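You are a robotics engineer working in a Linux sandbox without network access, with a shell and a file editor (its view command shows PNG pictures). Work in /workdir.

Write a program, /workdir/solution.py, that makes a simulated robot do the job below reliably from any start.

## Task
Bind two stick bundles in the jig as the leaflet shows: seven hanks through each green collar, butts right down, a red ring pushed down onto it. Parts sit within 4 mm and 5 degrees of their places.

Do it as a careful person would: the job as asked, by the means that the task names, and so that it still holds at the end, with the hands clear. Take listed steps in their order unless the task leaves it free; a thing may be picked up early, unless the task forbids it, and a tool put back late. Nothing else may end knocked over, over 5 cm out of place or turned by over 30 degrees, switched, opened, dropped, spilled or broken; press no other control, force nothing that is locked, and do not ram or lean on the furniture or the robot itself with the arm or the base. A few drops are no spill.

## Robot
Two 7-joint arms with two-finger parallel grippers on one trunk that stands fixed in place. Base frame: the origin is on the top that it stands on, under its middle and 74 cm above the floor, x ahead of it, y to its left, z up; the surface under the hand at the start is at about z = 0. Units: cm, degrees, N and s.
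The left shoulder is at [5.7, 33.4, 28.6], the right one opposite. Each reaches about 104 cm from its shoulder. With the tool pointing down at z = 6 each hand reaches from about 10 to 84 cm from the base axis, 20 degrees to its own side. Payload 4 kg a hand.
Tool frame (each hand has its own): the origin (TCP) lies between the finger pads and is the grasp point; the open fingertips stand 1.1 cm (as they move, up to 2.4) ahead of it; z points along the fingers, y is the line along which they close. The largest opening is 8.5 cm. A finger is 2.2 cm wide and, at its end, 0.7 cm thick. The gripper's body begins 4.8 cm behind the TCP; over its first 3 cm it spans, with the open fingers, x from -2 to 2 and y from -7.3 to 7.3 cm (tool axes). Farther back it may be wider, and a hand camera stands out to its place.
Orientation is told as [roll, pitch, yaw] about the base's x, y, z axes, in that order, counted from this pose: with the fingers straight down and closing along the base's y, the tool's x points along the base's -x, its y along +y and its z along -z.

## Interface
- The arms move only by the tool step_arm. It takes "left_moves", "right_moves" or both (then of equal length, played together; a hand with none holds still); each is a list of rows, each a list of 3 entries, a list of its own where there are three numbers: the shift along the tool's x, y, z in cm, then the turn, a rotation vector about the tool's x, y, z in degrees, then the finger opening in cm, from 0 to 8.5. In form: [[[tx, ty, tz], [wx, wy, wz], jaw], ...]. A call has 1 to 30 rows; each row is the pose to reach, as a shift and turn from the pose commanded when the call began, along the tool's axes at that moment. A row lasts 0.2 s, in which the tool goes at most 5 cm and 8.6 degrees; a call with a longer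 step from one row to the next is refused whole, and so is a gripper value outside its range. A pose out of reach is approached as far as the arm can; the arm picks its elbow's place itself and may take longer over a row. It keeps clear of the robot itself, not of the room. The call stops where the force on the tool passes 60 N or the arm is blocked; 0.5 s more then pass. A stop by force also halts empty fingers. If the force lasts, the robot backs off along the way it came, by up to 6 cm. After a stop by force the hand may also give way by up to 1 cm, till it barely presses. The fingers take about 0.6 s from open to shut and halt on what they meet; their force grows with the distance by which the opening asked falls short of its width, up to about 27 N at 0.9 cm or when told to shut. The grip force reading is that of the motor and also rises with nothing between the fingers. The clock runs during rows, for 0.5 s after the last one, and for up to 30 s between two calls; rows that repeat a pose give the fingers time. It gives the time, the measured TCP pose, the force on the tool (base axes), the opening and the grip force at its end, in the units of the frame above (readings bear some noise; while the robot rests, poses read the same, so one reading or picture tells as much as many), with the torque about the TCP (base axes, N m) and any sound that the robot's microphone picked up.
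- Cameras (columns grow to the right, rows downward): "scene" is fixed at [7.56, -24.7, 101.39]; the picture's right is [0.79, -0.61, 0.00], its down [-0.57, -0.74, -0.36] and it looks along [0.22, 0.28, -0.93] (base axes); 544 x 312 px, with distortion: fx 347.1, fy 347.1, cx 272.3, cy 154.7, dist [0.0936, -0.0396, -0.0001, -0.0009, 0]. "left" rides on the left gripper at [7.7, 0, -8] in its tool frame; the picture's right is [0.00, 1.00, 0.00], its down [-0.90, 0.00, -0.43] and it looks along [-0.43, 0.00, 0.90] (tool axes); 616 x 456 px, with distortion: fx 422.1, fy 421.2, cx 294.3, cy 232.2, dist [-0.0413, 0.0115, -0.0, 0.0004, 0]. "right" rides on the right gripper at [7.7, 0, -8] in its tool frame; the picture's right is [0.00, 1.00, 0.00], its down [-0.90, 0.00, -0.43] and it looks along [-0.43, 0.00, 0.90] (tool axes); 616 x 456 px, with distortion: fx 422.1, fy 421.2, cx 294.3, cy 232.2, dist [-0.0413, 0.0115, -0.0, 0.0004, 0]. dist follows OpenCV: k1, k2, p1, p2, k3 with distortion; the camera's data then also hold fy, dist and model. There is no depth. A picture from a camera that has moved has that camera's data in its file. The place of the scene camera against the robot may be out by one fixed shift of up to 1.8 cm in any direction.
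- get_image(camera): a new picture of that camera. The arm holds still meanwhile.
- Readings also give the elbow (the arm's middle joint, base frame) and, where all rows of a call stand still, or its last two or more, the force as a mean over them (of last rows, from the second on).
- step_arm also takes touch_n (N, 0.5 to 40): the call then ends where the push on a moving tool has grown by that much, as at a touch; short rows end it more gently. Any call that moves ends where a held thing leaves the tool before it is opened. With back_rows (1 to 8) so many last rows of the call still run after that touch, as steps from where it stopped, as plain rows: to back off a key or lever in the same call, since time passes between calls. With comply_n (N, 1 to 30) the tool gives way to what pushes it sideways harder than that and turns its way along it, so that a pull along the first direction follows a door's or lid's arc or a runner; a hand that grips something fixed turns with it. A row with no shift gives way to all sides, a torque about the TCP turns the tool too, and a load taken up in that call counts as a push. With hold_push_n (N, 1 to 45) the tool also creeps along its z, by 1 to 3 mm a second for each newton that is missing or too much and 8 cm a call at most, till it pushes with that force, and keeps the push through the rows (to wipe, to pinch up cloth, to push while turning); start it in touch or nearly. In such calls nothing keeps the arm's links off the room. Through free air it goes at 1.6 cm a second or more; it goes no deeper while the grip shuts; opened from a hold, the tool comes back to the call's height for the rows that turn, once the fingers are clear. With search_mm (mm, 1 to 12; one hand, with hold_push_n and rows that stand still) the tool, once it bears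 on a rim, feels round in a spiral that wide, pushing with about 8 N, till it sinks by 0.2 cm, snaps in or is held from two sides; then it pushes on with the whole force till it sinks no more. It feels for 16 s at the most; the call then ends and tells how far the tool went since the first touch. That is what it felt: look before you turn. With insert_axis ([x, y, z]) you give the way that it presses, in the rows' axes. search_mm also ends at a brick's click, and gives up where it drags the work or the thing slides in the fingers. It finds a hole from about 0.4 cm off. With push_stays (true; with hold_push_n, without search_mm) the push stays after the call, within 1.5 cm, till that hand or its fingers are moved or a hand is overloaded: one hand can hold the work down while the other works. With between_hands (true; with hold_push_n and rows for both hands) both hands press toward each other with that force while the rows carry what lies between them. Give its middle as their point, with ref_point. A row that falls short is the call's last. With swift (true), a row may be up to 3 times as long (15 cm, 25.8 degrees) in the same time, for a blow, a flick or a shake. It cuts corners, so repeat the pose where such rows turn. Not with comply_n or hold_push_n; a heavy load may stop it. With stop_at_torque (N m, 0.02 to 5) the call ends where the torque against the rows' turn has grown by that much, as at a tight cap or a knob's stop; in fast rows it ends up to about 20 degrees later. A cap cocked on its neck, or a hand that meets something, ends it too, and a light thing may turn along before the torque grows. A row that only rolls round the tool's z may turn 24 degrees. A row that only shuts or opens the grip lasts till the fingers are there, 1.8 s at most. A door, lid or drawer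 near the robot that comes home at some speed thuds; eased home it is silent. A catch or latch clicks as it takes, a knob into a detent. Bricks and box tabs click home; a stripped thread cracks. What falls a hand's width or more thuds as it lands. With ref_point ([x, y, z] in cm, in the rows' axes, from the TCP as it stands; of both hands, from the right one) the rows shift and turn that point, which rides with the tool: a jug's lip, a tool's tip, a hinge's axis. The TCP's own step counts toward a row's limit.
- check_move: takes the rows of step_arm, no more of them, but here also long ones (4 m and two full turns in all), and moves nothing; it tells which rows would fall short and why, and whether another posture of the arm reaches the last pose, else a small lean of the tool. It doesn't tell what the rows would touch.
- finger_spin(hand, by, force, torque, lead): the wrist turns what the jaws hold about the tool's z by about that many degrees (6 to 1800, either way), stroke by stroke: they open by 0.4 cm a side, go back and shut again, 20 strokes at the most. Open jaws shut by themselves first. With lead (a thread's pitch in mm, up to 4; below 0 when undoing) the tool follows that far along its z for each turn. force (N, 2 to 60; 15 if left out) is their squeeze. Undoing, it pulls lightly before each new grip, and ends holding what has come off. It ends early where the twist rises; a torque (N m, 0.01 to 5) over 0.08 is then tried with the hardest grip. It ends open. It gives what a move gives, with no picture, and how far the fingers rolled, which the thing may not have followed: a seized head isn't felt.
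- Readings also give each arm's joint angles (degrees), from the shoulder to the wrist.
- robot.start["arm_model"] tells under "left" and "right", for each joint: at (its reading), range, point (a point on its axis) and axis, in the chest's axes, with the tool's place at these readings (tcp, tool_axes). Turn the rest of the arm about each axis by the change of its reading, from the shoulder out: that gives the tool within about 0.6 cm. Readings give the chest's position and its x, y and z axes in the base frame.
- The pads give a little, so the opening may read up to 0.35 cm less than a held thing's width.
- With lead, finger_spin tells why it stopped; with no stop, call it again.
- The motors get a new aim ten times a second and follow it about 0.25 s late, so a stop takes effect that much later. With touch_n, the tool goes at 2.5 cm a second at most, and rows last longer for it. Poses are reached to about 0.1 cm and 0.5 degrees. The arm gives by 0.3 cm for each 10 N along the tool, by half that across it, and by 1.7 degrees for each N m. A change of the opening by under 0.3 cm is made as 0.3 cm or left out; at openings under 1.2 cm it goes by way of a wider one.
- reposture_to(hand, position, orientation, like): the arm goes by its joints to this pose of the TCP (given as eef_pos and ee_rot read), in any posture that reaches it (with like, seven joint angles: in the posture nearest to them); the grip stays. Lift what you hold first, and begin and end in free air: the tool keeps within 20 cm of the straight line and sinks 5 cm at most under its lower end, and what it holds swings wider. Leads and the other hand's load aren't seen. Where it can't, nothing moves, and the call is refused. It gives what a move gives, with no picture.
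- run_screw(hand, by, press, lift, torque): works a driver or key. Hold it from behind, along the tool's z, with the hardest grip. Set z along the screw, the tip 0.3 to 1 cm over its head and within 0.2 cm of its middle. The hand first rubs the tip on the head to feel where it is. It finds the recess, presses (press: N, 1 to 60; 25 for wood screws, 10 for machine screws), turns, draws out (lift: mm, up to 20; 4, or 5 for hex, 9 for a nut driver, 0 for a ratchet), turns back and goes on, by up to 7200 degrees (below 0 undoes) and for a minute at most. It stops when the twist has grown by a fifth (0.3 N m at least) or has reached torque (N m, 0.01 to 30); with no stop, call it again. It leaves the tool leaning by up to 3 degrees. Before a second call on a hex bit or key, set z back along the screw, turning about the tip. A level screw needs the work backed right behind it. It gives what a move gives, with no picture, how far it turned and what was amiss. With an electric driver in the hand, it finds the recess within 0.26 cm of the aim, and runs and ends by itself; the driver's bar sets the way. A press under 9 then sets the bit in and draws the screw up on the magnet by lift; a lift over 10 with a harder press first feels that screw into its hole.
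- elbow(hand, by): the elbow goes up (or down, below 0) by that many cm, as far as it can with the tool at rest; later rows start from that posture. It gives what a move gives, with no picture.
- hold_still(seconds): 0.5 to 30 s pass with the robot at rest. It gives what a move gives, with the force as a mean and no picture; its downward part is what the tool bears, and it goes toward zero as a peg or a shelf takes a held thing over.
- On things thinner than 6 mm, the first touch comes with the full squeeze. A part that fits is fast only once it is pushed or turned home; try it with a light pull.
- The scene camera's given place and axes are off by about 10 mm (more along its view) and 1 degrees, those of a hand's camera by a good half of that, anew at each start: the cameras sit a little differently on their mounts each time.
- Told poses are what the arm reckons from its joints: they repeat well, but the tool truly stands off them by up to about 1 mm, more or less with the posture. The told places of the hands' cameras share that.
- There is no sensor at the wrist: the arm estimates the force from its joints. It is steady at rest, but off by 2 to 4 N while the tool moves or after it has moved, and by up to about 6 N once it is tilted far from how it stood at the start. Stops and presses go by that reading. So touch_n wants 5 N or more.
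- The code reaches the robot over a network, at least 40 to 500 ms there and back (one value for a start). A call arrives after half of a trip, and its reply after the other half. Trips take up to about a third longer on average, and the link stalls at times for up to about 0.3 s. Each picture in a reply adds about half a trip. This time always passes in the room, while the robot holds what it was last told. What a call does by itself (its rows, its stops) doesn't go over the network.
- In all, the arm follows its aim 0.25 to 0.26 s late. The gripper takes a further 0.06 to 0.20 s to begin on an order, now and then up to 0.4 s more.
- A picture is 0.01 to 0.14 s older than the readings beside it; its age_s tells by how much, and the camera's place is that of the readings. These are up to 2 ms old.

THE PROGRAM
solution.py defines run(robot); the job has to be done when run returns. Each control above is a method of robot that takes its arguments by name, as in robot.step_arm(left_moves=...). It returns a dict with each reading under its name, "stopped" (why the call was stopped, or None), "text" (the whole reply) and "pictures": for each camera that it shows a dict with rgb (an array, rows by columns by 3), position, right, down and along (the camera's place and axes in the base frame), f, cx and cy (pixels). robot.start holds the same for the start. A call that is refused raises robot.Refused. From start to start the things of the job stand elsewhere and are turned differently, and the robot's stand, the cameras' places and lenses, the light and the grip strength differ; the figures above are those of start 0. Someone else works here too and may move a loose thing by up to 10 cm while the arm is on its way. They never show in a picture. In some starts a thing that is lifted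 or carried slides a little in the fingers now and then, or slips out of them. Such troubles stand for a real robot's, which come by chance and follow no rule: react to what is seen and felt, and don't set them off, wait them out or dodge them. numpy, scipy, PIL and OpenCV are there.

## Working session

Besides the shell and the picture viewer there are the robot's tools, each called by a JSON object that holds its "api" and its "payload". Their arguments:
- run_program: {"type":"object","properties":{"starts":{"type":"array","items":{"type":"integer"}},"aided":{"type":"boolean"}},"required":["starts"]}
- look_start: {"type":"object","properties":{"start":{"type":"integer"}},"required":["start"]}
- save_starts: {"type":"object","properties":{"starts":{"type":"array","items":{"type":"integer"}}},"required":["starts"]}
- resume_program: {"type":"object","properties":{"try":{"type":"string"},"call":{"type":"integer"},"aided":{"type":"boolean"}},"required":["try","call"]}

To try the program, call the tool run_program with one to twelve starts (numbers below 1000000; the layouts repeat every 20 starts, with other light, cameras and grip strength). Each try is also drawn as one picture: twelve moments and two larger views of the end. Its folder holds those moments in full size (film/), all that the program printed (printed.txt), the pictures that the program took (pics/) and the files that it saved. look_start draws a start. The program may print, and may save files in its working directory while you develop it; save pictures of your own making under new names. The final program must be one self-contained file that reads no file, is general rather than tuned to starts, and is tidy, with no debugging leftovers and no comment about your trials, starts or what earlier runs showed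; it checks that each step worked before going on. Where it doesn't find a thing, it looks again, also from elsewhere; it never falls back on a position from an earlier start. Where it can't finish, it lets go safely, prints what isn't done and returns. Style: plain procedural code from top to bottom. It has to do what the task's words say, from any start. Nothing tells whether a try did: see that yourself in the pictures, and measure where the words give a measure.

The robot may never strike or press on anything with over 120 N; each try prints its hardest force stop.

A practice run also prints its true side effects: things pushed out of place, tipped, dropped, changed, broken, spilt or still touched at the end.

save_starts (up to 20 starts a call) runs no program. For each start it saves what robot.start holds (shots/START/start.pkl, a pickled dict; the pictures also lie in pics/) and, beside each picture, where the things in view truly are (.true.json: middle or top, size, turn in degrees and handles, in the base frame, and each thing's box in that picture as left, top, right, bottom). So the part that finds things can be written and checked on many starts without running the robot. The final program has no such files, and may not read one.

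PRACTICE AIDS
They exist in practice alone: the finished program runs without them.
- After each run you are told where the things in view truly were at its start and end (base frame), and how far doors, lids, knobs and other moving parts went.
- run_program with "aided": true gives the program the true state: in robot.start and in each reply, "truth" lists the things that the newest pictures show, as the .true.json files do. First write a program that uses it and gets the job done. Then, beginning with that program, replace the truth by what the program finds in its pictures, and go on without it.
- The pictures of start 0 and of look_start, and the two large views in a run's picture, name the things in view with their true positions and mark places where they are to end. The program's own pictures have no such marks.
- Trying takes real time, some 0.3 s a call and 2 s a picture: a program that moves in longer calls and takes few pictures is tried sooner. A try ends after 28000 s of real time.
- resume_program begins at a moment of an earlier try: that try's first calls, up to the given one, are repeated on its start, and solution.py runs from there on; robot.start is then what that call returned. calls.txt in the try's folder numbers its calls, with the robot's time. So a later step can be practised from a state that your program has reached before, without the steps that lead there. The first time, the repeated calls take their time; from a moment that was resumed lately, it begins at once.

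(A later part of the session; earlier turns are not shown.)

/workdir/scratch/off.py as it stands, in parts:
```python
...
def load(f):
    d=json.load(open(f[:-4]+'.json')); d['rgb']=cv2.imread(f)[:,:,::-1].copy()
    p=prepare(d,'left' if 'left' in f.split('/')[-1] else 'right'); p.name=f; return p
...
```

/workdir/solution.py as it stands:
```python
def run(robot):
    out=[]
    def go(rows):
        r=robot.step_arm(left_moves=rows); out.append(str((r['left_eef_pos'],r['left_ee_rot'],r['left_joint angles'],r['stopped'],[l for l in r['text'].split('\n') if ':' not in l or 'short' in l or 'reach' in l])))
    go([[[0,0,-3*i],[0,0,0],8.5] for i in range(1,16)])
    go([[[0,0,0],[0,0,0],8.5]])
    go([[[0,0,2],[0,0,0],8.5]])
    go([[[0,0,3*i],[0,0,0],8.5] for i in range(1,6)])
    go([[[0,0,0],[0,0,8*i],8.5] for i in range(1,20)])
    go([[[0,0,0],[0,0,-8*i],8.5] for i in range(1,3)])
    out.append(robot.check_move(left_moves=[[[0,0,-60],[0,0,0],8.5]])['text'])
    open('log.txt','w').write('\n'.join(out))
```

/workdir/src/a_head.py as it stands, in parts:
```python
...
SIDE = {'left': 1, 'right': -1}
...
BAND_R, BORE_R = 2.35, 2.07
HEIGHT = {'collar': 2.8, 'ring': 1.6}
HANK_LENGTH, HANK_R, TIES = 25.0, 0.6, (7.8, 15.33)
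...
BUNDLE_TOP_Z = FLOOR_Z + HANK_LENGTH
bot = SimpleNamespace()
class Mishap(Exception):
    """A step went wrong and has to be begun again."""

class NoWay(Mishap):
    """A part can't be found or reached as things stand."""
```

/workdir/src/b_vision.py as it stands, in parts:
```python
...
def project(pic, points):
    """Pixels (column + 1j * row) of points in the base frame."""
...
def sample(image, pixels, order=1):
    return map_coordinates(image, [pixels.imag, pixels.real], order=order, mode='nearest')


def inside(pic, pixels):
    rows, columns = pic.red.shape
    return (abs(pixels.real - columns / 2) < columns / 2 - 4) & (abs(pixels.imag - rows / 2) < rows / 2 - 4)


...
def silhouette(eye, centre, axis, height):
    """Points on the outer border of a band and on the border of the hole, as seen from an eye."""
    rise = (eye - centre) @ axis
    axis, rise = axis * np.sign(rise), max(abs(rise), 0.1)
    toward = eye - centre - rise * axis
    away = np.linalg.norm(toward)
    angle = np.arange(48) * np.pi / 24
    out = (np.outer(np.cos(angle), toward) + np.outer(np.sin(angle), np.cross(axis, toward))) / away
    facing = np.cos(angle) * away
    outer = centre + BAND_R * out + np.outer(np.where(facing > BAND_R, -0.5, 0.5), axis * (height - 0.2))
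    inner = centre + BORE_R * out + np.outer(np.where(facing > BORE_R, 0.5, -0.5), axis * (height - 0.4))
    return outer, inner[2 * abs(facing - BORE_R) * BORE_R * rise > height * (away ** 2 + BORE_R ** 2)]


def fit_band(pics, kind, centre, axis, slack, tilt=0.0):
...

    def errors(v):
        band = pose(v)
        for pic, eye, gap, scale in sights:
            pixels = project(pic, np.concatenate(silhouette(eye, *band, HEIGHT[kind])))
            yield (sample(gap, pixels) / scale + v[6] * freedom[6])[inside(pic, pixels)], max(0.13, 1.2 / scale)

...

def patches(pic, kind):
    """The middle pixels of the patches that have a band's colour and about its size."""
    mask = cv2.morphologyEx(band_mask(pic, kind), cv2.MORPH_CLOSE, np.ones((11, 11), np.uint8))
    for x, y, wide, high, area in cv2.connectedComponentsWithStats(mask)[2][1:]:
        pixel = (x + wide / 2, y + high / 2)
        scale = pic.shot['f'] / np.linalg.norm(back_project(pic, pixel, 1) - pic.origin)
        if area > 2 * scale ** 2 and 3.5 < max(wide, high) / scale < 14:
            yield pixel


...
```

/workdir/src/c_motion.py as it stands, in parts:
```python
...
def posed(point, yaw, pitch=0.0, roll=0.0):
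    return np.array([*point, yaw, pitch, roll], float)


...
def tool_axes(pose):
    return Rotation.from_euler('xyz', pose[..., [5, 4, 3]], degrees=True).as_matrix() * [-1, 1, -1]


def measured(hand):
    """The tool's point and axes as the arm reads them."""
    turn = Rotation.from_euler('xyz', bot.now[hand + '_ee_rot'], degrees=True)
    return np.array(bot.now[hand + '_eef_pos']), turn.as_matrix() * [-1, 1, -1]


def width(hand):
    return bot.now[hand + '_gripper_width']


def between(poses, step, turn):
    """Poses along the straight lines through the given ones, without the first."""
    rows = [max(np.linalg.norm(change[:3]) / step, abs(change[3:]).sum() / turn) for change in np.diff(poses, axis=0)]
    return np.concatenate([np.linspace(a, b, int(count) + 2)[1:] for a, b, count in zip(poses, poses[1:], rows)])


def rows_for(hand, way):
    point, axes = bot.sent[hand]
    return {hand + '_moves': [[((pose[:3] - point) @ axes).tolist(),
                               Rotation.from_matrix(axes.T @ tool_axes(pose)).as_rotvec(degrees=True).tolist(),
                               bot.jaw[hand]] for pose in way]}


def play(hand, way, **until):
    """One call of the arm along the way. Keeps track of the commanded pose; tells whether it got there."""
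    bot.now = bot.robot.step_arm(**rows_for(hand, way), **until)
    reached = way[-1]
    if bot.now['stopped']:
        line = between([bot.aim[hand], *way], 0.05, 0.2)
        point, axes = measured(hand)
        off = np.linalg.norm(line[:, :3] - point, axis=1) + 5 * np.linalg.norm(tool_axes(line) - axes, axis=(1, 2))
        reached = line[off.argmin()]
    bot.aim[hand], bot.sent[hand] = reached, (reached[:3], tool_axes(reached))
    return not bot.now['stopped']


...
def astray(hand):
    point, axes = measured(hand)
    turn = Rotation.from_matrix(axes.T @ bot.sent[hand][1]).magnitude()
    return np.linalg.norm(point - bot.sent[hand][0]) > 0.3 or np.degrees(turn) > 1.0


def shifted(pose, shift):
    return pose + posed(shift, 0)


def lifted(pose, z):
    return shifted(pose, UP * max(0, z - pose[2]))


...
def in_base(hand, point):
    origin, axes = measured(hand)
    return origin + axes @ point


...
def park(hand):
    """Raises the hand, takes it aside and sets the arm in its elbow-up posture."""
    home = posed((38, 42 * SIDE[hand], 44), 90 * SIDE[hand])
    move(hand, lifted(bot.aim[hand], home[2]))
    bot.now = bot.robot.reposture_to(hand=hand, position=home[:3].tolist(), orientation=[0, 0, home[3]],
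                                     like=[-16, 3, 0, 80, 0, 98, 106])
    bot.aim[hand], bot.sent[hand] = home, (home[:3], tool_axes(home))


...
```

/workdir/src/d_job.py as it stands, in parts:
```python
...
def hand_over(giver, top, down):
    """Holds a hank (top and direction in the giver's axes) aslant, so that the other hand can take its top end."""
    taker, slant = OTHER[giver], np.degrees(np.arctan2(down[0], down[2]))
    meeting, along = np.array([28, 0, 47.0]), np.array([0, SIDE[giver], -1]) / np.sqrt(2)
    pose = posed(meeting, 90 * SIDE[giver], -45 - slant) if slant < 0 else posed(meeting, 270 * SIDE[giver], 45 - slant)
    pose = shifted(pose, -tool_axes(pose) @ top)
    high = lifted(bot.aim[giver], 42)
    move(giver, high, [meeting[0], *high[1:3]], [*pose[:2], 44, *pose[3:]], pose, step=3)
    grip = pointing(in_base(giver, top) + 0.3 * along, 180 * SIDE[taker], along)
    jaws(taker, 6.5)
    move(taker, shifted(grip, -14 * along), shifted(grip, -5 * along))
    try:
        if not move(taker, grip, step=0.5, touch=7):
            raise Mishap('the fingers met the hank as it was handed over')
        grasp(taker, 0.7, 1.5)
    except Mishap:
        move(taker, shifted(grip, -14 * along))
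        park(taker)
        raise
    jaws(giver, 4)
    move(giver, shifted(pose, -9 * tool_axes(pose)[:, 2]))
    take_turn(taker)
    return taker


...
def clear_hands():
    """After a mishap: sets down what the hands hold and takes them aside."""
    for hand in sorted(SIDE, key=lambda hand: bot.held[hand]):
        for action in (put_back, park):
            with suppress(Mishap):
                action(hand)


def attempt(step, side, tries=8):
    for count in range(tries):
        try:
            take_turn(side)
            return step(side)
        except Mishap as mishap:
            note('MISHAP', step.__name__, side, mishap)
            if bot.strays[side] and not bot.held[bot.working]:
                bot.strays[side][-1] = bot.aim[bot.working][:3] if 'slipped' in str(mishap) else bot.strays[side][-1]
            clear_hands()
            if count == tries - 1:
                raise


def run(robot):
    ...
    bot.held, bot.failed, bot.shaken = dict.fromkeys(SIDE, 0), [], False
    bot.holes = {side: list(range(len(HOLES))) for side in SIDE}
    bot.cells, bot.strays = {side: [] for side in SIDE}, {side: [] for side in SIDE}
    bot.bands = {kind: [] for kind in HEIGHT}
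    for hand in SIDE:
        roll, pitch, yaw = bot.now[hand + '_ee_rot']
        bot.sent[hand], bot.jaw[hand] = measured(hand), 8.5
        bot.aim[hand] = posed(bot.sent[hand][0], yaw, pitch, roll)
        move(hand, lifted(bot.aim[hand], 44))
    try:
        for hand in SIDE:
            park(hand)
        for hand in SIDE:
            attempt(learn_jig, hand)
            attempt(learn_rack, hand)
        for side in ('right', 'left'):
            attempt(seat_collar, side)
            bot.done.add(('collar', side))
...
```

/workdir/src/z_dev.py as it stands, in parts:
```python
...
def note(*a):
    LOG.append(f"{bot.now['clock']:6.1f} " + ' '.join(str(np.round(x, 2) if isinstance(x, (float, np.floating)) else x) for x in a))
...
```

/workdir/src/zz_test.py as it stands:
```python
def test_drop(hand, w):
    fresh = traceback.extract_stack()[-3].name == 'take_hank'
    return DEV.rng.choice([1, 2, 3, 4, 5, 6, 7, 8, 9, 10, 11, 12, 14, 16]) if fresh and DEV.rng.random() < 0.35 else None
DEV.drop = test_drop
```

```bash
cd /workdir; cat > scratch/sub.py <<'E'
def sub(f,pairs):
    s=open(f).read()
    for a,b in pairs:
        assert s.count(a)==1,(f,a,s.count(a))
        s=s.replace(a,b)
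    open(f,'w').write(s)
def cut(f,a,b,new):
    s=open(f).read(); i=s.index(a); j=s.index(b,i) if b else len(s)
    open(f,'w').write(s[:i]+new+s[j:])
E
python3 - <<'E'
exec(open('scratch/sub.py').read())
cut('src/c_motion.py','def play(','def shifted(','''def astray(hand, pose):
    """How far the tool is off a pose, in units of what is normal."""
    point, axes = measured(hand)
    return np.maximum(np.linalg.norm(point - pose[..., :3], axis=-1) / 0.3,
                      np.linalg.norm(axes - tool_axes(pose), axis=(-1, -2)) / 0.025)


def play(hand, way, **until):
    """One call of the arm along the way. Keeps track of the commanded pose; tells whether it got there."""
    bot.now = bot.robot.step_arm(**rows_for(hand, way), **until)
    reached = way[-1]
    short = 'out of reach' in bot.now['text'] and astray(hand, reached) > 1
    if bot.now['stopped'] or short:
        line = between([bot.aim[hand], *way], 0.05, 0.2)
        reached = line[astray(hand, line).argmin()]
    bot.aim[hand], bot.sent[hand] = reached, measured(hand) if short else (reached[:3], tool_axes(reached))
    if bot.held[hand] and width(hand) < 0.5 * bot.held[hand]:
        bot.held[hand] = 0
        raise Slip('the part slipped out of the fingers')
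    if short:
        raise Mishap('the arm could not reach its pose')
    return not bot.now['stopped']


def move(hand, *poses, step=4.0, touch=None):
    """Goes through the poses; short ones keep the angles before them. With touch (N), False tells of one."""
    full = [bot.aim[hand]]
    for pose in poses:
        full.append(np.array([*pose, *full[-1][len(pose):]], float))
    way = between(full, step, 8)
    for first in range(0, len(way), 30):
        if not play(hand, way[first:first + 30], **({'touch_n': touch} if touch else {})):
            if touch:
                return False
            raise Mishap(bot.now['stopped'])
    if not touch and astray(hand, way[-1]) > 1:
        note('ASTRAY', hand, astray(hand, way[-1]))
        bot.sent[hand] = measured(hand)
        play(hand, way[-1:])
    return True


''')
sub('src/c_motion.py',[
("""    move(hand, lifted(bot.aim[hand], home[2]))
""","""    with suppress(Mishap):
        move(hand, lifted(bot.aim[hand], 37))
"""),
("""    point, axes = bot.sent[hand]
    return {hand""","""    point, axes = bot.sent[hand]
    return {hand"""),
])
sub('src/a_head.py',[('class NoWay','''class Slip(Mishap):
    """The part has left the fingers."""


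class NoWay''')])
sub('src/b_vision.py',[
('''"""Points on the outer border of a band and on the border of the hole, as seen from an eye."""''',
 '''"""Points on a band's outer border and on its hole's, as seen from an eye, and which of the latter show."""'''),
("return outer, inner[2 * abs(facing - BORE_R) * BORE_R * rise > height * (away ** 2 + BORE_R ** 2)]",
 "return outer, inner, 2 * abs(facing - BORE_R) * BORE_R * rise > 1.2 * height * (away ** 2 + BORE_R ** 2)"),
])
cut('src/b_vision.py','    def errors(v):\n        band','def patches','''    def errors(v, holes):
        band = pose(v)
        for (pic, eye, gap, scale), open_part in zip(sights, holes):
            outer, inner, _ = silhouette(eye, *band, HEIGHT[kind])
            pixels = project(pic, np.concatenate([outer, inner[open_part]]))
            yield np.where(inside(pic, pixels), sample(gap, pixels) / scale + v[6] * freedom[6], 1)

    def cost(v, holes, spread):
        return sum(np.log1p((error / spread) ** 2).mean() for error in errors(v, holes)) + 0.01 * v @ v

    v = np.zeros(7)
    for spread in (0.5, 0.1):
        holes = [silhouette(sight[1], *pose(v), HEIGHT[kind])[2] for sight in sights]
        v = minimize(cost, v, args=(holes, spread), method='BFGS', options={'eps': 0.01, 'gtol': 1e-3}).x
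    centre, axis = pose(v)
    shares = [np.mean(abs(error) < max(0.13, 1.2 / sight[3])) for error, sight in zip(errors(v, holes), sights)]
    return centre, axis * np.copysign(1, axis[2]), np.mean(shares)


''')
sub('src/d_job.py',[
("""        move(hand, lifted(bot.aim[hand], 44))
""",""),
("""    high = lifted(bot.aim[giver], 42)
    move(giver, high, [meeting[0], *high[1:3]], [*pose[:2], 44, *pose[3:]], pose, step=3)
""","""    lowest = min(in_base(giver, end)[2] for end in (top, top + HANK_LENGTH * down)) - bot.aim[giver][2]
    high = lifted(bot.aim[giver], BUNDLE_TOP_Z + 4 - lowest)
    level = posed([meeting[0], 8 * SIDE[giver], high[2]], high[3], np.copysign(90, slant) - slant)
    move(giver, high, level, [*level[:3], pose[3]], [*level[:2], 40, *pose[3:]], pose, step=3)
"""),
("""            if bot.strays[side] and not bot.held[bot.working]:
                bot.strays[side][-1] = bot.aim[bot.working][:3] if 'slipped' in str(mishap) else bot.strays[side][-1]
""","""            if isinstance(mishap, Slip) and step is add_hank:
                bot.strays[side][-1] = bot.aim[bot.working][:3]
"""),
])
E
./build.sh
cat > scratch/resume.py <<'E'
"""usage: resume.py RUN N  (N: state number) -> prints code for src/zz_test.py"""
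import pickle,sys,base64
run,n=sys.argv[1],int(sys.argv[2])
st=pickle.load(open(f'/workdir/runs/{run}/states.pkl','rb'))
print(f"DEV.resume, DEV.first = {base64.b64encode(st[n])!r}, {n}")
E
cat > scratch/ev.sh <<'E'
#!/bin/sh
for d in /workdir/runs/$1*; do echo "== $(basename $d) $(tail -1 $d/printed.txt)"; grep -v '^ *#' $d/log.txt | python3 -c "
import sys,re
for l in sys.stdin:
    w=l.split()
    if len(w)<2: continue
    n=[float(x) for x in re.findall(r'-?\d+\.?\d*',l)]
    show=False
    if any(k in l for k in ('MISHAP','Error','Refused','EVENT','ASTRAY')): show='slipped' not in l or not test
    elif 'CHECK' in l: l=l[:20]+l[l.find('(row'):]; show=False
    elif w[1]=='hank' and w[2]=='in': show='False' in l
    elif w[1]=='hank' and w[2]=='stayed': show=True
    elif w[1]=='hank': show=abs(n[1])>.9 or abs(n[2])>.6 or abs(n[4])>.5 or min(n[-2:])<6
    elif w[1]=='collar': show=max(abs(n[1]),abs(n[2]))>.12
    elif w[1]=='thread': show='False' in l
    elif w[1]=='ring' and w[2]!='down': show=abs(n[3])>.3 or n[-1]<.4
    elif w[1]=='held': show=abs(n[4])>4 or n[5]<.6
    elif w[1]=='pick': show=n[-1]<.65 or n[6]<1
    test='test drop' in l
    if show: print(l.rstrip().replace('EVENT ','')[:150])
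"; done
E
```

```text
(no output)
```

{"api": "run_program", "payload": {"starts": [116,117,118], "aided": true}}

```text
start 116: the program ran to its end; ended at 851 s after 416 calls; force stops 0; side effects: none; picture: runs/018_start116/film.png
truly, at the start (base frame, cm): palm stick hank middle [42.6, 24.5, 13.3], turned -90.0 degrees; palm stick hank middle [42.6, 19.5, 13.3], turned -90.0 degrees; palm stick hank middle [42.6, 14.5, 13.3], turned -90.0 degrees; palm stick hank middle [42.6, 9.5, 13.3], turned -90.0 degrees; palm stick hank middle [37.6, 22.0, 13.3], turned -90.0 degrees; palm stick hank middle [37.6, 17.0, 13.3], turned -90.0 degrees; palm stick hank middle [37.6, 12.0, 13.3], turned -90.0 degrees; green raffia collar middle [25.9, 8.9, 1.4], turned -56.0 degrees; red raffia ring middle [20.2, 19.3, 0.8], turned -44.0 degrees; palm stick hank middle [42.6, -27.5, 13.3], turned -90.0 degrees; palm stick hank middle [42.6, -32.5, 13.3], turned -90.0 degrees; palm stick hank middle [42.6, -37.5, 13.3], turned -90.0 degrees; palm stick hank middle [42.6, -42.5, 13.3], turned -90.0 degrees; palm stick hank middle [37.6, -30.0, 13.3], turned -90.0 degrees; palm stick hank middle [37.6, -35.0, 13.3], turned -90.0 degrees; palm stick hank middle [37.6, -40.0, 13.3], turned -90.0 degrees
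truly, at the end (base frame, cm): palm stick hank middle [42.6, 24.5, 13.3], turned -90.0 degrees; palm stick hank middle [42.6, 19.5, 13.3], turned -90.0 degrees; palm stick hank middle [42.6, 14.5, 13.3], turned -90.0 degrees; palm stick hank middle [13.5, 8.6, 0.6], turned -86.0 degrees; palm stick hank middle [37.6, 22.0, 13.3], turned -90.0 degrees; palm stick hank middle [37.6, 17.0, 13.3], turned -90.0 degrees; palm stick hank middle [37.6, 12.0, 13.3], turned -90.0 degrees; green raffia collar middle [34.5, -2.0, 4.8], turned -57.0 degrees; red raffia ring middle [20.2, 19.3, 0.8], turned -44.0 degrees; palm stick hank middle [42.6, -27.5, 13.3], turned -90.0 degrees; palm stick hank middle [42.6, -32.5, 13.3], turned -90.0 degrees; palm stick hank middle [42.6, -37.5, 13.3], turned -90.0 degrees; palm stick hank middle [42.6, -42.5, 13.3], turned -90.0 degrees; palm stick hank middle [37.6, -30.0, 13.3], turned -90.0 degrees; palm stick hank middle [37.6, -35.0, 13.3], turned -90.0 degrees; palm stick hank middle [37.6, -40.0, 13.3], turned -90.0 degrees
Not done: the arm could not reach its pose

start 117: the program ran to its end; ended at 1053 s after 499 calls; force stops 0; side effects: none; picture: runs/018_start117/film.png
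truly, at the start (base frame, cm): palm stick hank middle [42.6, 44.5, 13.3], turned -90.0 degrees; palm stick hank middle [42.6, 39.5, 13.3], turned -90.0 degrees; palm stick hank middle [42.6, 34.5, 13.3], turned -90.0 degrees; palm stick hank middle [42.6, 29.5, 13.3], turned -90.0 degrees; palm stick hank middle [37.6, 42.0, 13.3], turned -90.0 degrees; palm stick hank middle [37.6, 37.0, 13.3], turned -90.0 degrees; palm stick hank middle [37.6, 32.0, 13.3], turned -90.0 degrees; green raffia collar middle [23.4, 9.0, 1.4], turned -109.0 degrees; red raffia ring middle [25.4, 28.6, 0.8], turned -130.0 degrees; palm stick hank middle [42.6, -7.5, 13.3], turned -90.0 degrees; palm stick hank middle [42.6, -12.5, 13.3], turned -90.0 degrees; palm stick hank middle [42.6, -17.5, 13.3], turned -90.0 degrees; palm stick hank middle [42.6, -22.5, 13.3], turned -90.0 degrees; palm stick hank middle [37.6, -10.0, 13.3], turned -90.0 degrees; palm stick hank middle [37.6, -15.0, 13.3], turned -90.0 degrees; palm stick hank middle [37.6, -20.0, 13.3], turned -90.0 degrees
truly, at the end (base frame, cm): palm stick hank middle [42.6, 44.5, 13.3], turned -90.0 degrees; palm stick hank middle [42.6, 39.5, 13.3], turned -90.0 degrees; palm stick hank middle [42.6, 34.5, 13.3], turned -90.0 degrees; palm stick hank middle [34.6, 17.9, 13.7], turned -120.0 degrees; palm stick hank middle [37.6, 42.0, 13.3], turned -90.0 degrees; palm stick hank middle [37.6, 37.0, 13.3], turned -90.0 degrees; palm stick hank middle [37.6, 32.0, 13.3], turned -90.0 degrees; green raffia collar middle [34.4, 18.0, 4.8], turned -110.0 degrees; red raffia ring middle [25.3, 29.0, 0.8], turned -129.0 degrees; palm stick hank middle [26.5, 19.3, 1.6], turned -68.0 degrees; palm stick hank middle [42.6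, -12.5, 13.3], turned -90.0 degrees; palm stick hank middle [42.6, -17.5, 13.3], turned -90.0 degrees; palm stick hank middle [42.6, -22.5, 13.3], turned -90.0 degrees; palm stick hank middle [37.6, -10.0, 13.3], turned -90.0 degrees; palm stick hank middle [37.6, -15.0, 13.3], turned -90.0 degrees; palm stick hank middle [37.6, -20.0, 13.3], turned -90.0 degrees
Not done: the arm could not reach its pose

start 118: the program ran to its end; ended at 990 s after 477 calls; force stops 0; side effects: none; picture: runs/018_start118/film.png
truly, at the start (base frame, cm): palm stick hank middle [42.6, 44.5, 13.3], turned -90.0 degrees; palm stick hank middle [42.6, 39.5, 13.3], turned -90.0 degrees; palm stick hank middle [42.6, 34.5, 13.3], turned -90.0 degrees; palm stick hank middle [42.6, 29.5, 13.3], turned -90.0 degrees; palm stick hank middle [37.6, 42.0, 13.3], turned -90.0 degrees; palm stick hank middle [37.6, 37.0, 13.3], turned -90.0 degrees; palm stick hank middle [37.6, 32.0, 13.3], turned -90.0 degrees; green raffia collar middle [23.3, 23.9, 1.4], turned 73.0 degrees; red raffia ring middle [27.1, 32.2, 0.8], turned 15.0 degrees; palm stick hank middle [42.6, -7.5, 13.3], turned -90.0 degrees; palm stick hank middle [42.6, -12.5, 13.3], turned -90.0 degrees; palm stick hank middle [42.6, -17.5, 13.3], turned -90.0 degrees; palm stick hank middle [42.6, -22.5, 13.3], turned -90.0 degrees; palm stick hank middle [37.6, -10.0, 13.3], turned -90.0 degrees; palm stick hank middle [37.6, -15.0, 13.3], turned -90.0 degrees; palm stick hank middle [37.6, -20.0, 13.3], turned -90.0 degrees
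truly, at the end (base frame, cm): palm stick hank middle [42.6, 44.5, 13.3], turned -90.0 degrees; palm stick hank middle [42.6, 39.5, 13.3], turned -90.0 degrees; palm stick hank middle [42.6, 34.5, 13.3], turned -90.0 degrees; palm stick hank middle [34.5, 17.9, 13.7], turned -90.0 degrees; palm stick hank middle [37.6, 42.0, 13.3], turned -90.0 degrees; palm stick hank middle [37.6, 37.0, 13.3], turned -90.0 degrees; palm stick hank middle [37.6, 32.0, 13.3], turned -90.0 degrees; green raffia collar middle [34.4, 18.0, 4.8], turned 29.0 degrees; red raffia ring middle [27.1, 32.2, 0.8], turned 15.0 degrees; palm stick hank middle [34.6, 4.0, 13.7], turned -90.0 degrees; palm stick hank middle [42.6, -12.5, 13.3], turned -90.0 degrees; palm stick hank middle [42.6, -17.5, 13.3], turned -90.0 degrees; palm stick hank middle [42.6, -22.5, 13.3], turned -90.0 degrees; palm stick hank middle [16.7, -3.7, 0.6], turned -114.0 degrees; palm stick hank middle [37.6, -15.0, 13.3], turned -90.0 degrees; palm stick hank middle [37.6, -20.0, 13.3], turned -90.0 degrees
Not done: the arm could not reach its pose
```

```bash
cd /workdir; sh scratch/ev.sh 018
```

```text
== 018_start116 Not done: the arm could not reach its pose
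 171.5 test drop left [27.02, 3.43, 33.0]
 218.6 found [1.24 6.95 0.1 ] [1.   0.07 0.04]
 244.3 MISHAP add_hank left the arm could not reach its pose
 311.7 found [1.27 7.04 0.69] [1.   0.07 0.  ]
 336.3 MISHAP add_hank left the arm could not reach its pose
 407.7 found [1.27 7.24 0.47] [1.   0.07 0.01]
 432.5 MISHAP add_hank left the arm could not reach its pose
 503.1 found [1.29 7.39 0.53] [1.   0.07 0.01]
 527.7 MISHAP add_hank left the arm could not reach its pose
 598.9 found [1.25 7.53 0.48] [1.   0.07 0.02]
 623.7 MISHAP add_hank left the arm could not reach its pose
 695.9 found [1.24 7.7  0.49] [1.   0.07 0.01]
 720.8 MISHAP add_hank left the arm could not reach its pose
 792.8 found [1.25 7.8  0.51] [1.   0.07 0.01]
 820.4 MISHAP add_hank left the arm could not reach its pose
== 018_start117 Not done: the arm could not reach its pose
 191.6 held collar [ 0.18 -0.04  2.22] -4.63 0.87
 212.1 test drop left [41.92, 29.59, 31.09]
 279.8 found [40.78 29.25 25.8 ] [ 0.05  0.01 -1.  ]
 331.1 test drop right [26.92, 4.03, 32.99]
 384.0 found [25.6  31.73  2.16] [ 0.06 -1.   -0.04]
 409.1 MISHAP add_hank right the arm could not reach its pose
 486.4 found [25.58 31.75  2.72] [ 0.07 -0.99 -0.08]
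 513.3 MISHAP add_hank right the arm could not reach its pose
 589.5 found [25.65 31.76  2.47] [ 0.07 -1.   -0.06]
 615.7 MISHAP add_hank right the arm could not reach its pose
 692.0 found [25.68 31.7   2.65] [ 0.07 -1.   -0.07]
 718.5 MISHAP add_hank right the arm could not reach its pose
 795.0 found [25.67 31.76  2.65] [ 0.07 -0.99 -0.07]
 823.1 MISHAP add_hank right the arm could not reach its pose
 898.0 found [25.65 31.76  2.52] [ 0.07 -1.   -0.06]
 925.2 MISHAP add_hank right the arm could not reach its pose
1000.1 found [25.63 31.73  2.51] [ 0.07 -1.   -0.07]
1025.7 MISHAP add_hank right the arm could not reach its pose
== 018_start118 Not done: the arm could not reach its pose
 173.9 held collar [0.21 0.04 1.95] -1.05 0.39
 173.9 MISHAP seat_collar left the collar could not be made out in the fingers
 312.0 test drop right [31.88, -7.0, 32.94]
 358.6 found [5.84 2.83 0.54] [ 0.91 -0.42  0.02]
 383.7 MISHAP add_hank right the arm could not reach its pose
 453.6 found [5.77 2.61 0.64] [ 0.91 -0.42  0.01]
 479.1 MISHAP add_hank right the arm could not reach its pose
 546.2 found [5.74 2.41 0.8 ] [ 0.91 -0.42 -0.01]
 571.6 MISHAP add_hank right the arm could not reach its pose
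 643.9 found [5.65 2.19 0.7 ] [ 0.91 -0.41  0.  ]
 668.8 MISHAP add_hank right the arm could not reach its pose
 739.2 found [5.6  1.97 0.61] [ 0.91 -0.42  0.01]
 764.4 MISHAP add_hank right the arm could not reach its pose
 837.5 found [5.53 1.8  0.72] [ 0.91 -0.42 -0.  ]
 863.2 MISHAP add_hank right the arm could not reach its pose
 934.1 found [5.46 1.6  0.58] [ 0.91 -0.42  0.01]
 960.8 MISHAP add_hank right the arm could not reach its pose
```

```bash
cd /workdir; ls; ls src runs | tail -40; wc -l src/*.py; cat build.sh
```

```text
build.sh
pics
runs
scratch
shots
solution.py
src
start0
009_start3
009_start4
009_start5
010_start3
011_start3
012_start1
012_start3
013_start100
013_start102
013_start104
013_start105
013_start106
013_start107
013_start108
013_start109
014_start110
014_start111
014_start112
014_start113
014_start114
014_start115
015_start100
015_start105
015_start108
016_start116
016_start117
016_start118
017_start0
018_start116
018_start117
018_start118

src:
a_head.py
b_vision.py
ba_stray.py
c_motion.py
d_job.py
z_dev.py
zz_test.py
   49 src/a_head.py
  345 src/b_vision.py
  118 src/ba_stray.py
  256 src/c_motion.py
  615 src/d_job.py
   62 src/z_dev.py
    4 src/zz_test.py
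 1449 total
#!/bin/sh
cd /workdir; cat src/[a-z]*_*.py > solution.py; python3 -c "import solution"
```

```bash
cd /workdir; cat src/a_head.py src/c_motion.py
```

```text
"""Bind two stick bundles in the jig: collars, centre hanks, outer hanks, rings.

Lengths are in cm and angles in degrees. A hand's pose is (x, y, z, yaw, pitch), so its fingers
always close along a level line. A place on the table is (x, y, yaw). Collars and rings are "bands".
Each hand serves the socket and the rack on its own side.
"""
from contextlib import suppress
from itertools import combinations, product
from types import SimpleNamespace

import cv2
import numpy as np
from scipy.ndimage import gaussian_filter1d, map_coordinates, maximum_filter
from scipy.optimize import least_squares, minimize
from scipy.spatial import KDTree
from scipy.spatial.transform import Rotation

# The robot.
SIDE = {'left': 1, 'right': -1}
OTHER = {'left': 'right', 'right': 'left'}
CAMERA = np.array([7.7, 0, -8])
CAMERA_TILT = 25.7
UPPER_ARM, FOREARM, WRIST = 42.0, 31.4, 31.0
TRAVEL_Z, TABLE_EDGE_X = 34.0, -9.0
UP = np.array([0, 0, 1.0])

# The jig, the racks and the parts.
SOCKET_Y, RIM_Z, LEDGE_Z, FLOOR_Z, CELL_PITCH = 7.0, 4.15, 3.4, 1.2, 1.37
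RACK_OFFSET, RACK_Z, HOLE_FLOOR_Z = (5.0, 26.0), 4.0, 0.8
HOLES = [(2.5, -7.5), (-2.5, -5), (2.5, -2.5), (-2.5, 0), (2.5, 2.5), (-2.5, 5), (2.5, 7.5)]
BAND_R, BORE_R = 2.35, 2.07
HEIGHT = {'collar': 2.8, 'ring': 1.6}
HANK_LENGTH, HANK_R, TIES = 25.0, 0.6, (7.8, 15.33)
COLLAR_TOP_Z = LEDGE_Z + HEIGHT['collar']
BUNDLE_TOP_Z = FLOOR_Z + HANK_LENGTH

bot = SimpleNamespace()


class Mishap(Exception):
    """A step went wrong and has to be begun again."""


class Slip(Mishap):
    """The part has left the fingers."""


class NoWay(Mishap):
    """A part can't be found or reached as things stand."""


# ---------------------------------------------------------------- moving

def posed(point, yaw, pitch=0.0, roll=0.0):
    return np.array([*point, yaw, pitch, roll], float)


def pointing(point, yaw, direction):
    """The pose with the fingers along a direction."""
    x, y, z = direction @ turned(yaw)
    return posed(point, yaw, np.degrees(np.arctan2(-x, -z)), np.degrees(np.arcsin(y)))


def tool_axes(pose):
    return Rotation.from_euler('xyz', pose[..., [5, 4, 3]], degrees=True).as_matrix() * [-1, 1, -1]


def measured(hand):
    """The tool's point and axes as the arm reads them."""
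    turn = Rotation.from_euler('xyz', bot.now[hand + '_ee_rot'], degrees=True)
    return np.array(bot.now[hand + '_eef_pos']), turn.as_matrix() * [-1, 1, -1]


def width(hand):
    return bot.now[hand + '_gripper_width']


def between(poses, step, turn):
    """Poses along the straight lines through the given ones, without the first."""
    rows = [max(np.linalg.norm(change[:3]) / step, abs(change[3:]).sum() / turn) for change in np.diff(poses, axis=0)]
    return np.concatenate([np.linspace(a, b, int(count) + 2)[1:] for a, b, count in zip(poses, poses[1:], rows)])


def rows_for(hand, way):
    point, axes = bot.sent[hand]
    return {hand + '_moves': [[((pose[:3] - point) @ axes).tolist(),
                               Rotation.from_matrix(axes.T @ tool_axes(pose)).as_rotvec(degrees=True).tolist(),
                               bot.jaw[hand]] for pose in way]}


def astray(hand, pose):
    """How far the tool is off a pose, in units of what is normal."""
    point, axes = measured(hand)
    return np.maximum(np.linalg.norm(point - pose[..., :3], axis=-1) / 0.3,
                      np.linalg.norm(axes - tool_axes(pose), axis=(-1, -2)) / 0.025)


def play(hand, way, **until):
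    """One call of the arm along the way. Keeps track of the commanded pose; tells whether it got there."""
    bot.now = bot.robot.step_arm(**rows_for(hand, way), **until)
    reached = way[-1]
    short = 'out of reach' in bot.now['text'] and astray(hand, reached) > 1
    if bot.now['stopped'] or short:
        line = between([bot.aim[hand], *way], 0.05, 0.2)
        reached = line[astray(hand, line).argmin()]
    bot.aim[hand], bot.sent[hand] = reached, measured(hand) if short else (reached[:3], tool_axes(reached))
    if bot.held[hand] and width(hand) < 0.5 * bot.held[hand]:
        bot.held[hand] = 0
        raise Slip('the part slipped out of the fingers')
    if short:
        raise Mishap('the arm could not reach its pose')
    return not bot.now['stopped']


def move(hand, *poses, step=4.0, touch=None):
    """Goes through the poses; short ones keep the angles before them. With touch (N), False tells of one."""
    full = [bot.aim[hand]]
    for pose in poses:
        full.append(np.array([*pose, *full[-1][len(pose):]], float))
    way = between(full, step, 8)
    for first in range(0, len(way), 30):
        if not play(hand, way[first:first + 30], **({'touch_n': touch} if touch else {})):
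            if touch:
                return False
            raise Mishap(bot.now['stopped'])
    if not touch and astray(hand, way[-1]) > 1:
        note('ASTRAY', hand, astray(hand, way[-1]))
        bot.sent[hand] = measured(hand)
        play(hand, way[-1:])
    return True


def shifted(pose, shift):
    return pose + posed(shift, 0)


def lifted(pose, z):
    return shifted(pose, UP * max(0, z - pose[2]))


def jaws(hand, opening):
    """Sets the opening and returns the width reached."""
    bot.jaw[hand], bot.held[hand] = float(opening), 0
    play(hand, [bot.aim[hand]])
    return width(hand)


def grasp(hand, least, most):
    """Shuts the fingers on a part whose width has to lie between least and most."""
    opening = bot.jaw[hand]
    if not least < jaws(hand, 0) < most:
        jaws(hand, opening)
        raise Mishap('the fingers did not close on the part')
    bot.held[hand], bot.origin[hand] = width(hand), bot.aim[hand]


def in_tool(hand, point):
    origin, axes = measured(hand)
    return (point - origin) @ axes


def in_base(hand, point):
    origin, axes = measured(hand)
    return origin + axes @ point


def steered(hand, point, target):
    """The pose that brings a point of the tool to the target, at the present angles."""
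    return shifted(bot.aim[hand], target - in_base(hand, point))


def look(hand):
    return prepare(bot.robot.get_image(camera=hand)['pictures'][hand], hand)


def view(target, height, yaw, pitch):
    """The pose in which the camera looks at a spot of the table from a height."""
    axes = tool_axes(posed((0, 0, 0), yaw, pitch))
    along = axes @ [-np.sin(np.radians(CAMERA_TILT)), 0, np.cos(np.radians(CAMERA_TILT))]
    return posed([*target[:2], 0] + along * height / along[2] - axes @ CAMERA, yaw, pitch)


def park(hand):
    """Raises the hand, takes it aside and sets the arm in its elbow-up posture."""
    home = posed((38, 42 * SIDE[hand], 44), 90 * SIDE[hand])
    with suppress(Mishap):
        move(hand, lifted(bot.aim[hand], 37))
    bot.now = bot.robot.reposture_to(hand=hand, position=home[:3].tolist(), orientation=[0, 0, home[3]],
                                     like=[-16, 3, 0, 80, 0, 98, 106])
    bot.aim[hand], bot.sent[hand] = home, (home[:3], tool_axes(home))


def reachable(hand, way):
    reply = bot.robot.check_move(**rows_for(hand, between([bot.aim[hand], *way], 40, 100)))
    if 'every row is in reach' not in reply['text']:
        note('CHECK', hand, way[-1], reply['text'][:300])
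    return 'every row is in reach' in reply['text']


def take_turn(hand):
    """Clears the work area for a hand."""
    if bot.working == OTHER[hand]:
        park(OTHER[hand])
    bot.working = hand


# ---------------------------------------------------------------- keeping clear of things

def rod(a, b, radius):
    """A rod as a row of balls (x, y, z, radius)."""
    points = np.linspace(a, b, int(np.linalg.norm(np.subtract(a, b)) / radius) + 2)
    return np.column_stack([points, np.full(len(points), radius)])


def hand_shape(opening):
    """The hand with its camera and its wrist as balls, in the tool's axes."""
    half = np.array([(0, 0.2 + opening / 2, 1.3 - opening / 9, 1.1), (0, 2.4 + 0.37 * opening, -2.8, 2.0),
                     (0, 4.4 + opening / 9, -6.7, 2.2), (5.8, 2.6, -15.5, 2.6)])
    return np.concatenate([half, half * [1, -1, 1, 1], rod((0, 0, -12), (0, 0, -27), 3.9),
                           [(0, 0, -8, 3.0), (-4, 0, -10.2, 2.6), (7.9, 0, -10, 2.2), (0, 0, -WRIST, 5.5)]])


ROBOT = np.concatenate([rod((0, 0, 0), (0, 0, 3), 5.8), rod((4.5, 0, 10), (-8, 0, 10), 3.5),
                        rod((1, 0, 10), (-13, 0, 66), 2.6)] + [rod((6, y, 0), (6, y, 29), 5.5) for y in (-33, 33)])


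def standing_hanks():
    """The hanks in the racks and in the sockets, as balls."""
    things = [np.zeros((0, 4))]
    for side in SIDE:
        things += [np.linspace([*hole(side, i) + 3 * UP, 0.8], [*hole(side, i) + [0.8, 0, 24.5], 1.5], 30)
                   for i in bot.holes[side]]
        things += [np.linspace([*cell(side, bot.jig[side], bearing) + 5 * UP, 0.8],
                               [*cell(side, bot.jig[side], bearing) + 26 * UP, 1.1], 30) for bearing in bot.cells[side]]
    return np.concatenate(things)


def obstacles(hand, spot, bare):
    """What the hand has to keep clear of when it works on something at the spot, which is bare for so far round."""
    jig = bot.jig[hand]
    things = [standing_hanks()] + [rod(at(jig, x, -12, 0), at(jig, x, 12, 0), 1.3) for x in (-3, 3)]
    for side in SIDE:
        things += [[(*socket(side, 1.5, jig), 3.4), (*socket(side, 4, jig), 2.7)]]
        things += [rod(at(bot.rack[side], x, -7.5, 1.6), at(bot.rack[side], x, 7.5, 1.6), 2.5) for x in (-2.3, 2.3)]
    things += [[(*centre - 0.5 * UP, 2.6)] for bands in bot.bands.values() for centre, _ in bands]
    things = np.concatenate(things)
    matter = (np.linalg.norm(things[:, :2] - spot[:2], axis=1) >= bare) & (things[:, 2] + things[:, 3] > spot[2] + 0.8)
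    y = 33 * SIDE[OTHER[hand]]
    return np.concatenate([things[matter], ROBOT, rod((6, y, 29), (8, y, 70), 5.5)])


def margins(hand, poses, shape, things):
    """How far, at the worst of the poses, the arm keeps from things, from the leaflet and from its joints' ends."""
    axes, shoulder = tool_axes(poses), np.array([6, 33 * SIDE[hand], 28.6])
    wrist = poses[:, :3] - WRIST * axes[:, :, 2]
    span = np.linalg.norm(wrist - shoulder, axis=1, keepdims=True)
    out = (wrist - shoulder) / span
    normal = np.cross(UP, out) / np.linalg.norm(out[:, :2], axis=1, keepdims=True)
    cosine = np.clip((UPPER_ARM ** 2 + span ** 2 - FOREARM ** 2) / (2 * UPPER_ARM * span), -1, 1)
    elbow = shoulder + UPPER_ARM * (cosine * out + np.sqrt(1 - cosine ** 2) * np.cross(out, normal))
    hinge = np.cross(wrist - elbow, axes[:, :, 2])

    def angle(a, b):
        return np.degrees(np.arctan2(np.linalg.norm(np.cross(a, b), axis=1), (a * b).sum(1)))

    bend = angle(wrist - elbow, axes[:, :, 2])
    joints = [span - 25, 70.5 - span, (bend - 10) / 4, (118 - bend) / 4, (130 - angle(hinge, normal)) / 4,
              np.maximum(165 - angle(hinge, -axes[:, :, 1]), 0) / 4]
    balls = np.concatenate([poses[:, None, :3] + shape[:, :3] @ axes.transpose(0, 2, 1),
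                            np.linspace(wrist, elbow, 6, axis=1)[:, 1:]], 1).reshape(-1, 3)
    radii = np.tile(np.r_[shape[:, 3], [5.0] * 5], len(poses))
    distance, nearest = KDTree(things[:, :3]).query(balls, 10)
    ahead = (balls - [*bot.jig[hand][:2], 0]) @ turned(bot.jig[hand][2])
    leaflet = np.maximum(0.87 * (10.5 - ahead[:, 0]) + 0.5 * ahead[:, 2], ahead[:, 2] - 28)
    return np.array([((distance - things[nearest, 3]).min(1) - radii).min(), (leaflet - radii).min(),
                     *map(np.min, joints)])


def routes(hand, goal):
    """Ways to a pose: up to a low or a high level, across directly or by the front of the jig, and down."""
    front = posed(at(bot.jig[hand], -5, SIDE[hand] * SOCKET_Y, 0), 90 * SIDE[hand], goal[4])
    return [[lifted(bot.aim[hand], z), *[lifted(pose, z) for pose in via], lifted(goal, z), goal]
            for z, via in ((13, []), (TRAVEL_Z, []), (TRAVEL_Z, [front]))]


def options(hand, ways, spot, bare, opening, dislike=0.0):
    """The clear ones among a hand's ways to work at a spot, as (cost, hand, way)."""
    things, shape, clear = obstacles(hand, spot, bare), hand_shape(opening), []
    for way in ways:
        gaps = margins(hand, between([bot.aim[hand], *way], 3, 12), shape, things)
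        yaw, pitch, roll = way[-1][3:]
        plainness = np.hypot(pitch, roll) / 30 + abs(yaw - 90 * SIDE[hand]) / 100 + way[-2][2] / 50 + len(way) / 4
        failures = sum(np.linalg.norm((way[-1] - pose) * [1, 1, 1, 0.05, 0.1, 0.1]) < 2 for pose in bot.failed)
        if gaps.min() > -0.3:
            clear.append(((np.maximum(2.5 - gaps, 0) ** 2).sum() + plainness + 3 * failures + dislike, hand, way))
    return clear


def best_way(choices):
    """The hand and the way of the cheapest option that is in the arm's reach."""
    for cost, hand, way in sorted(choices, key=lambda choice: choice[0])[:15]:
        note('way', hand, len(choices), len(way), way[-2][2], way[-1], cost)
        if reachable(hand, way):
            return hand, way
    raise NoWay('there is no clear way to the part')
```

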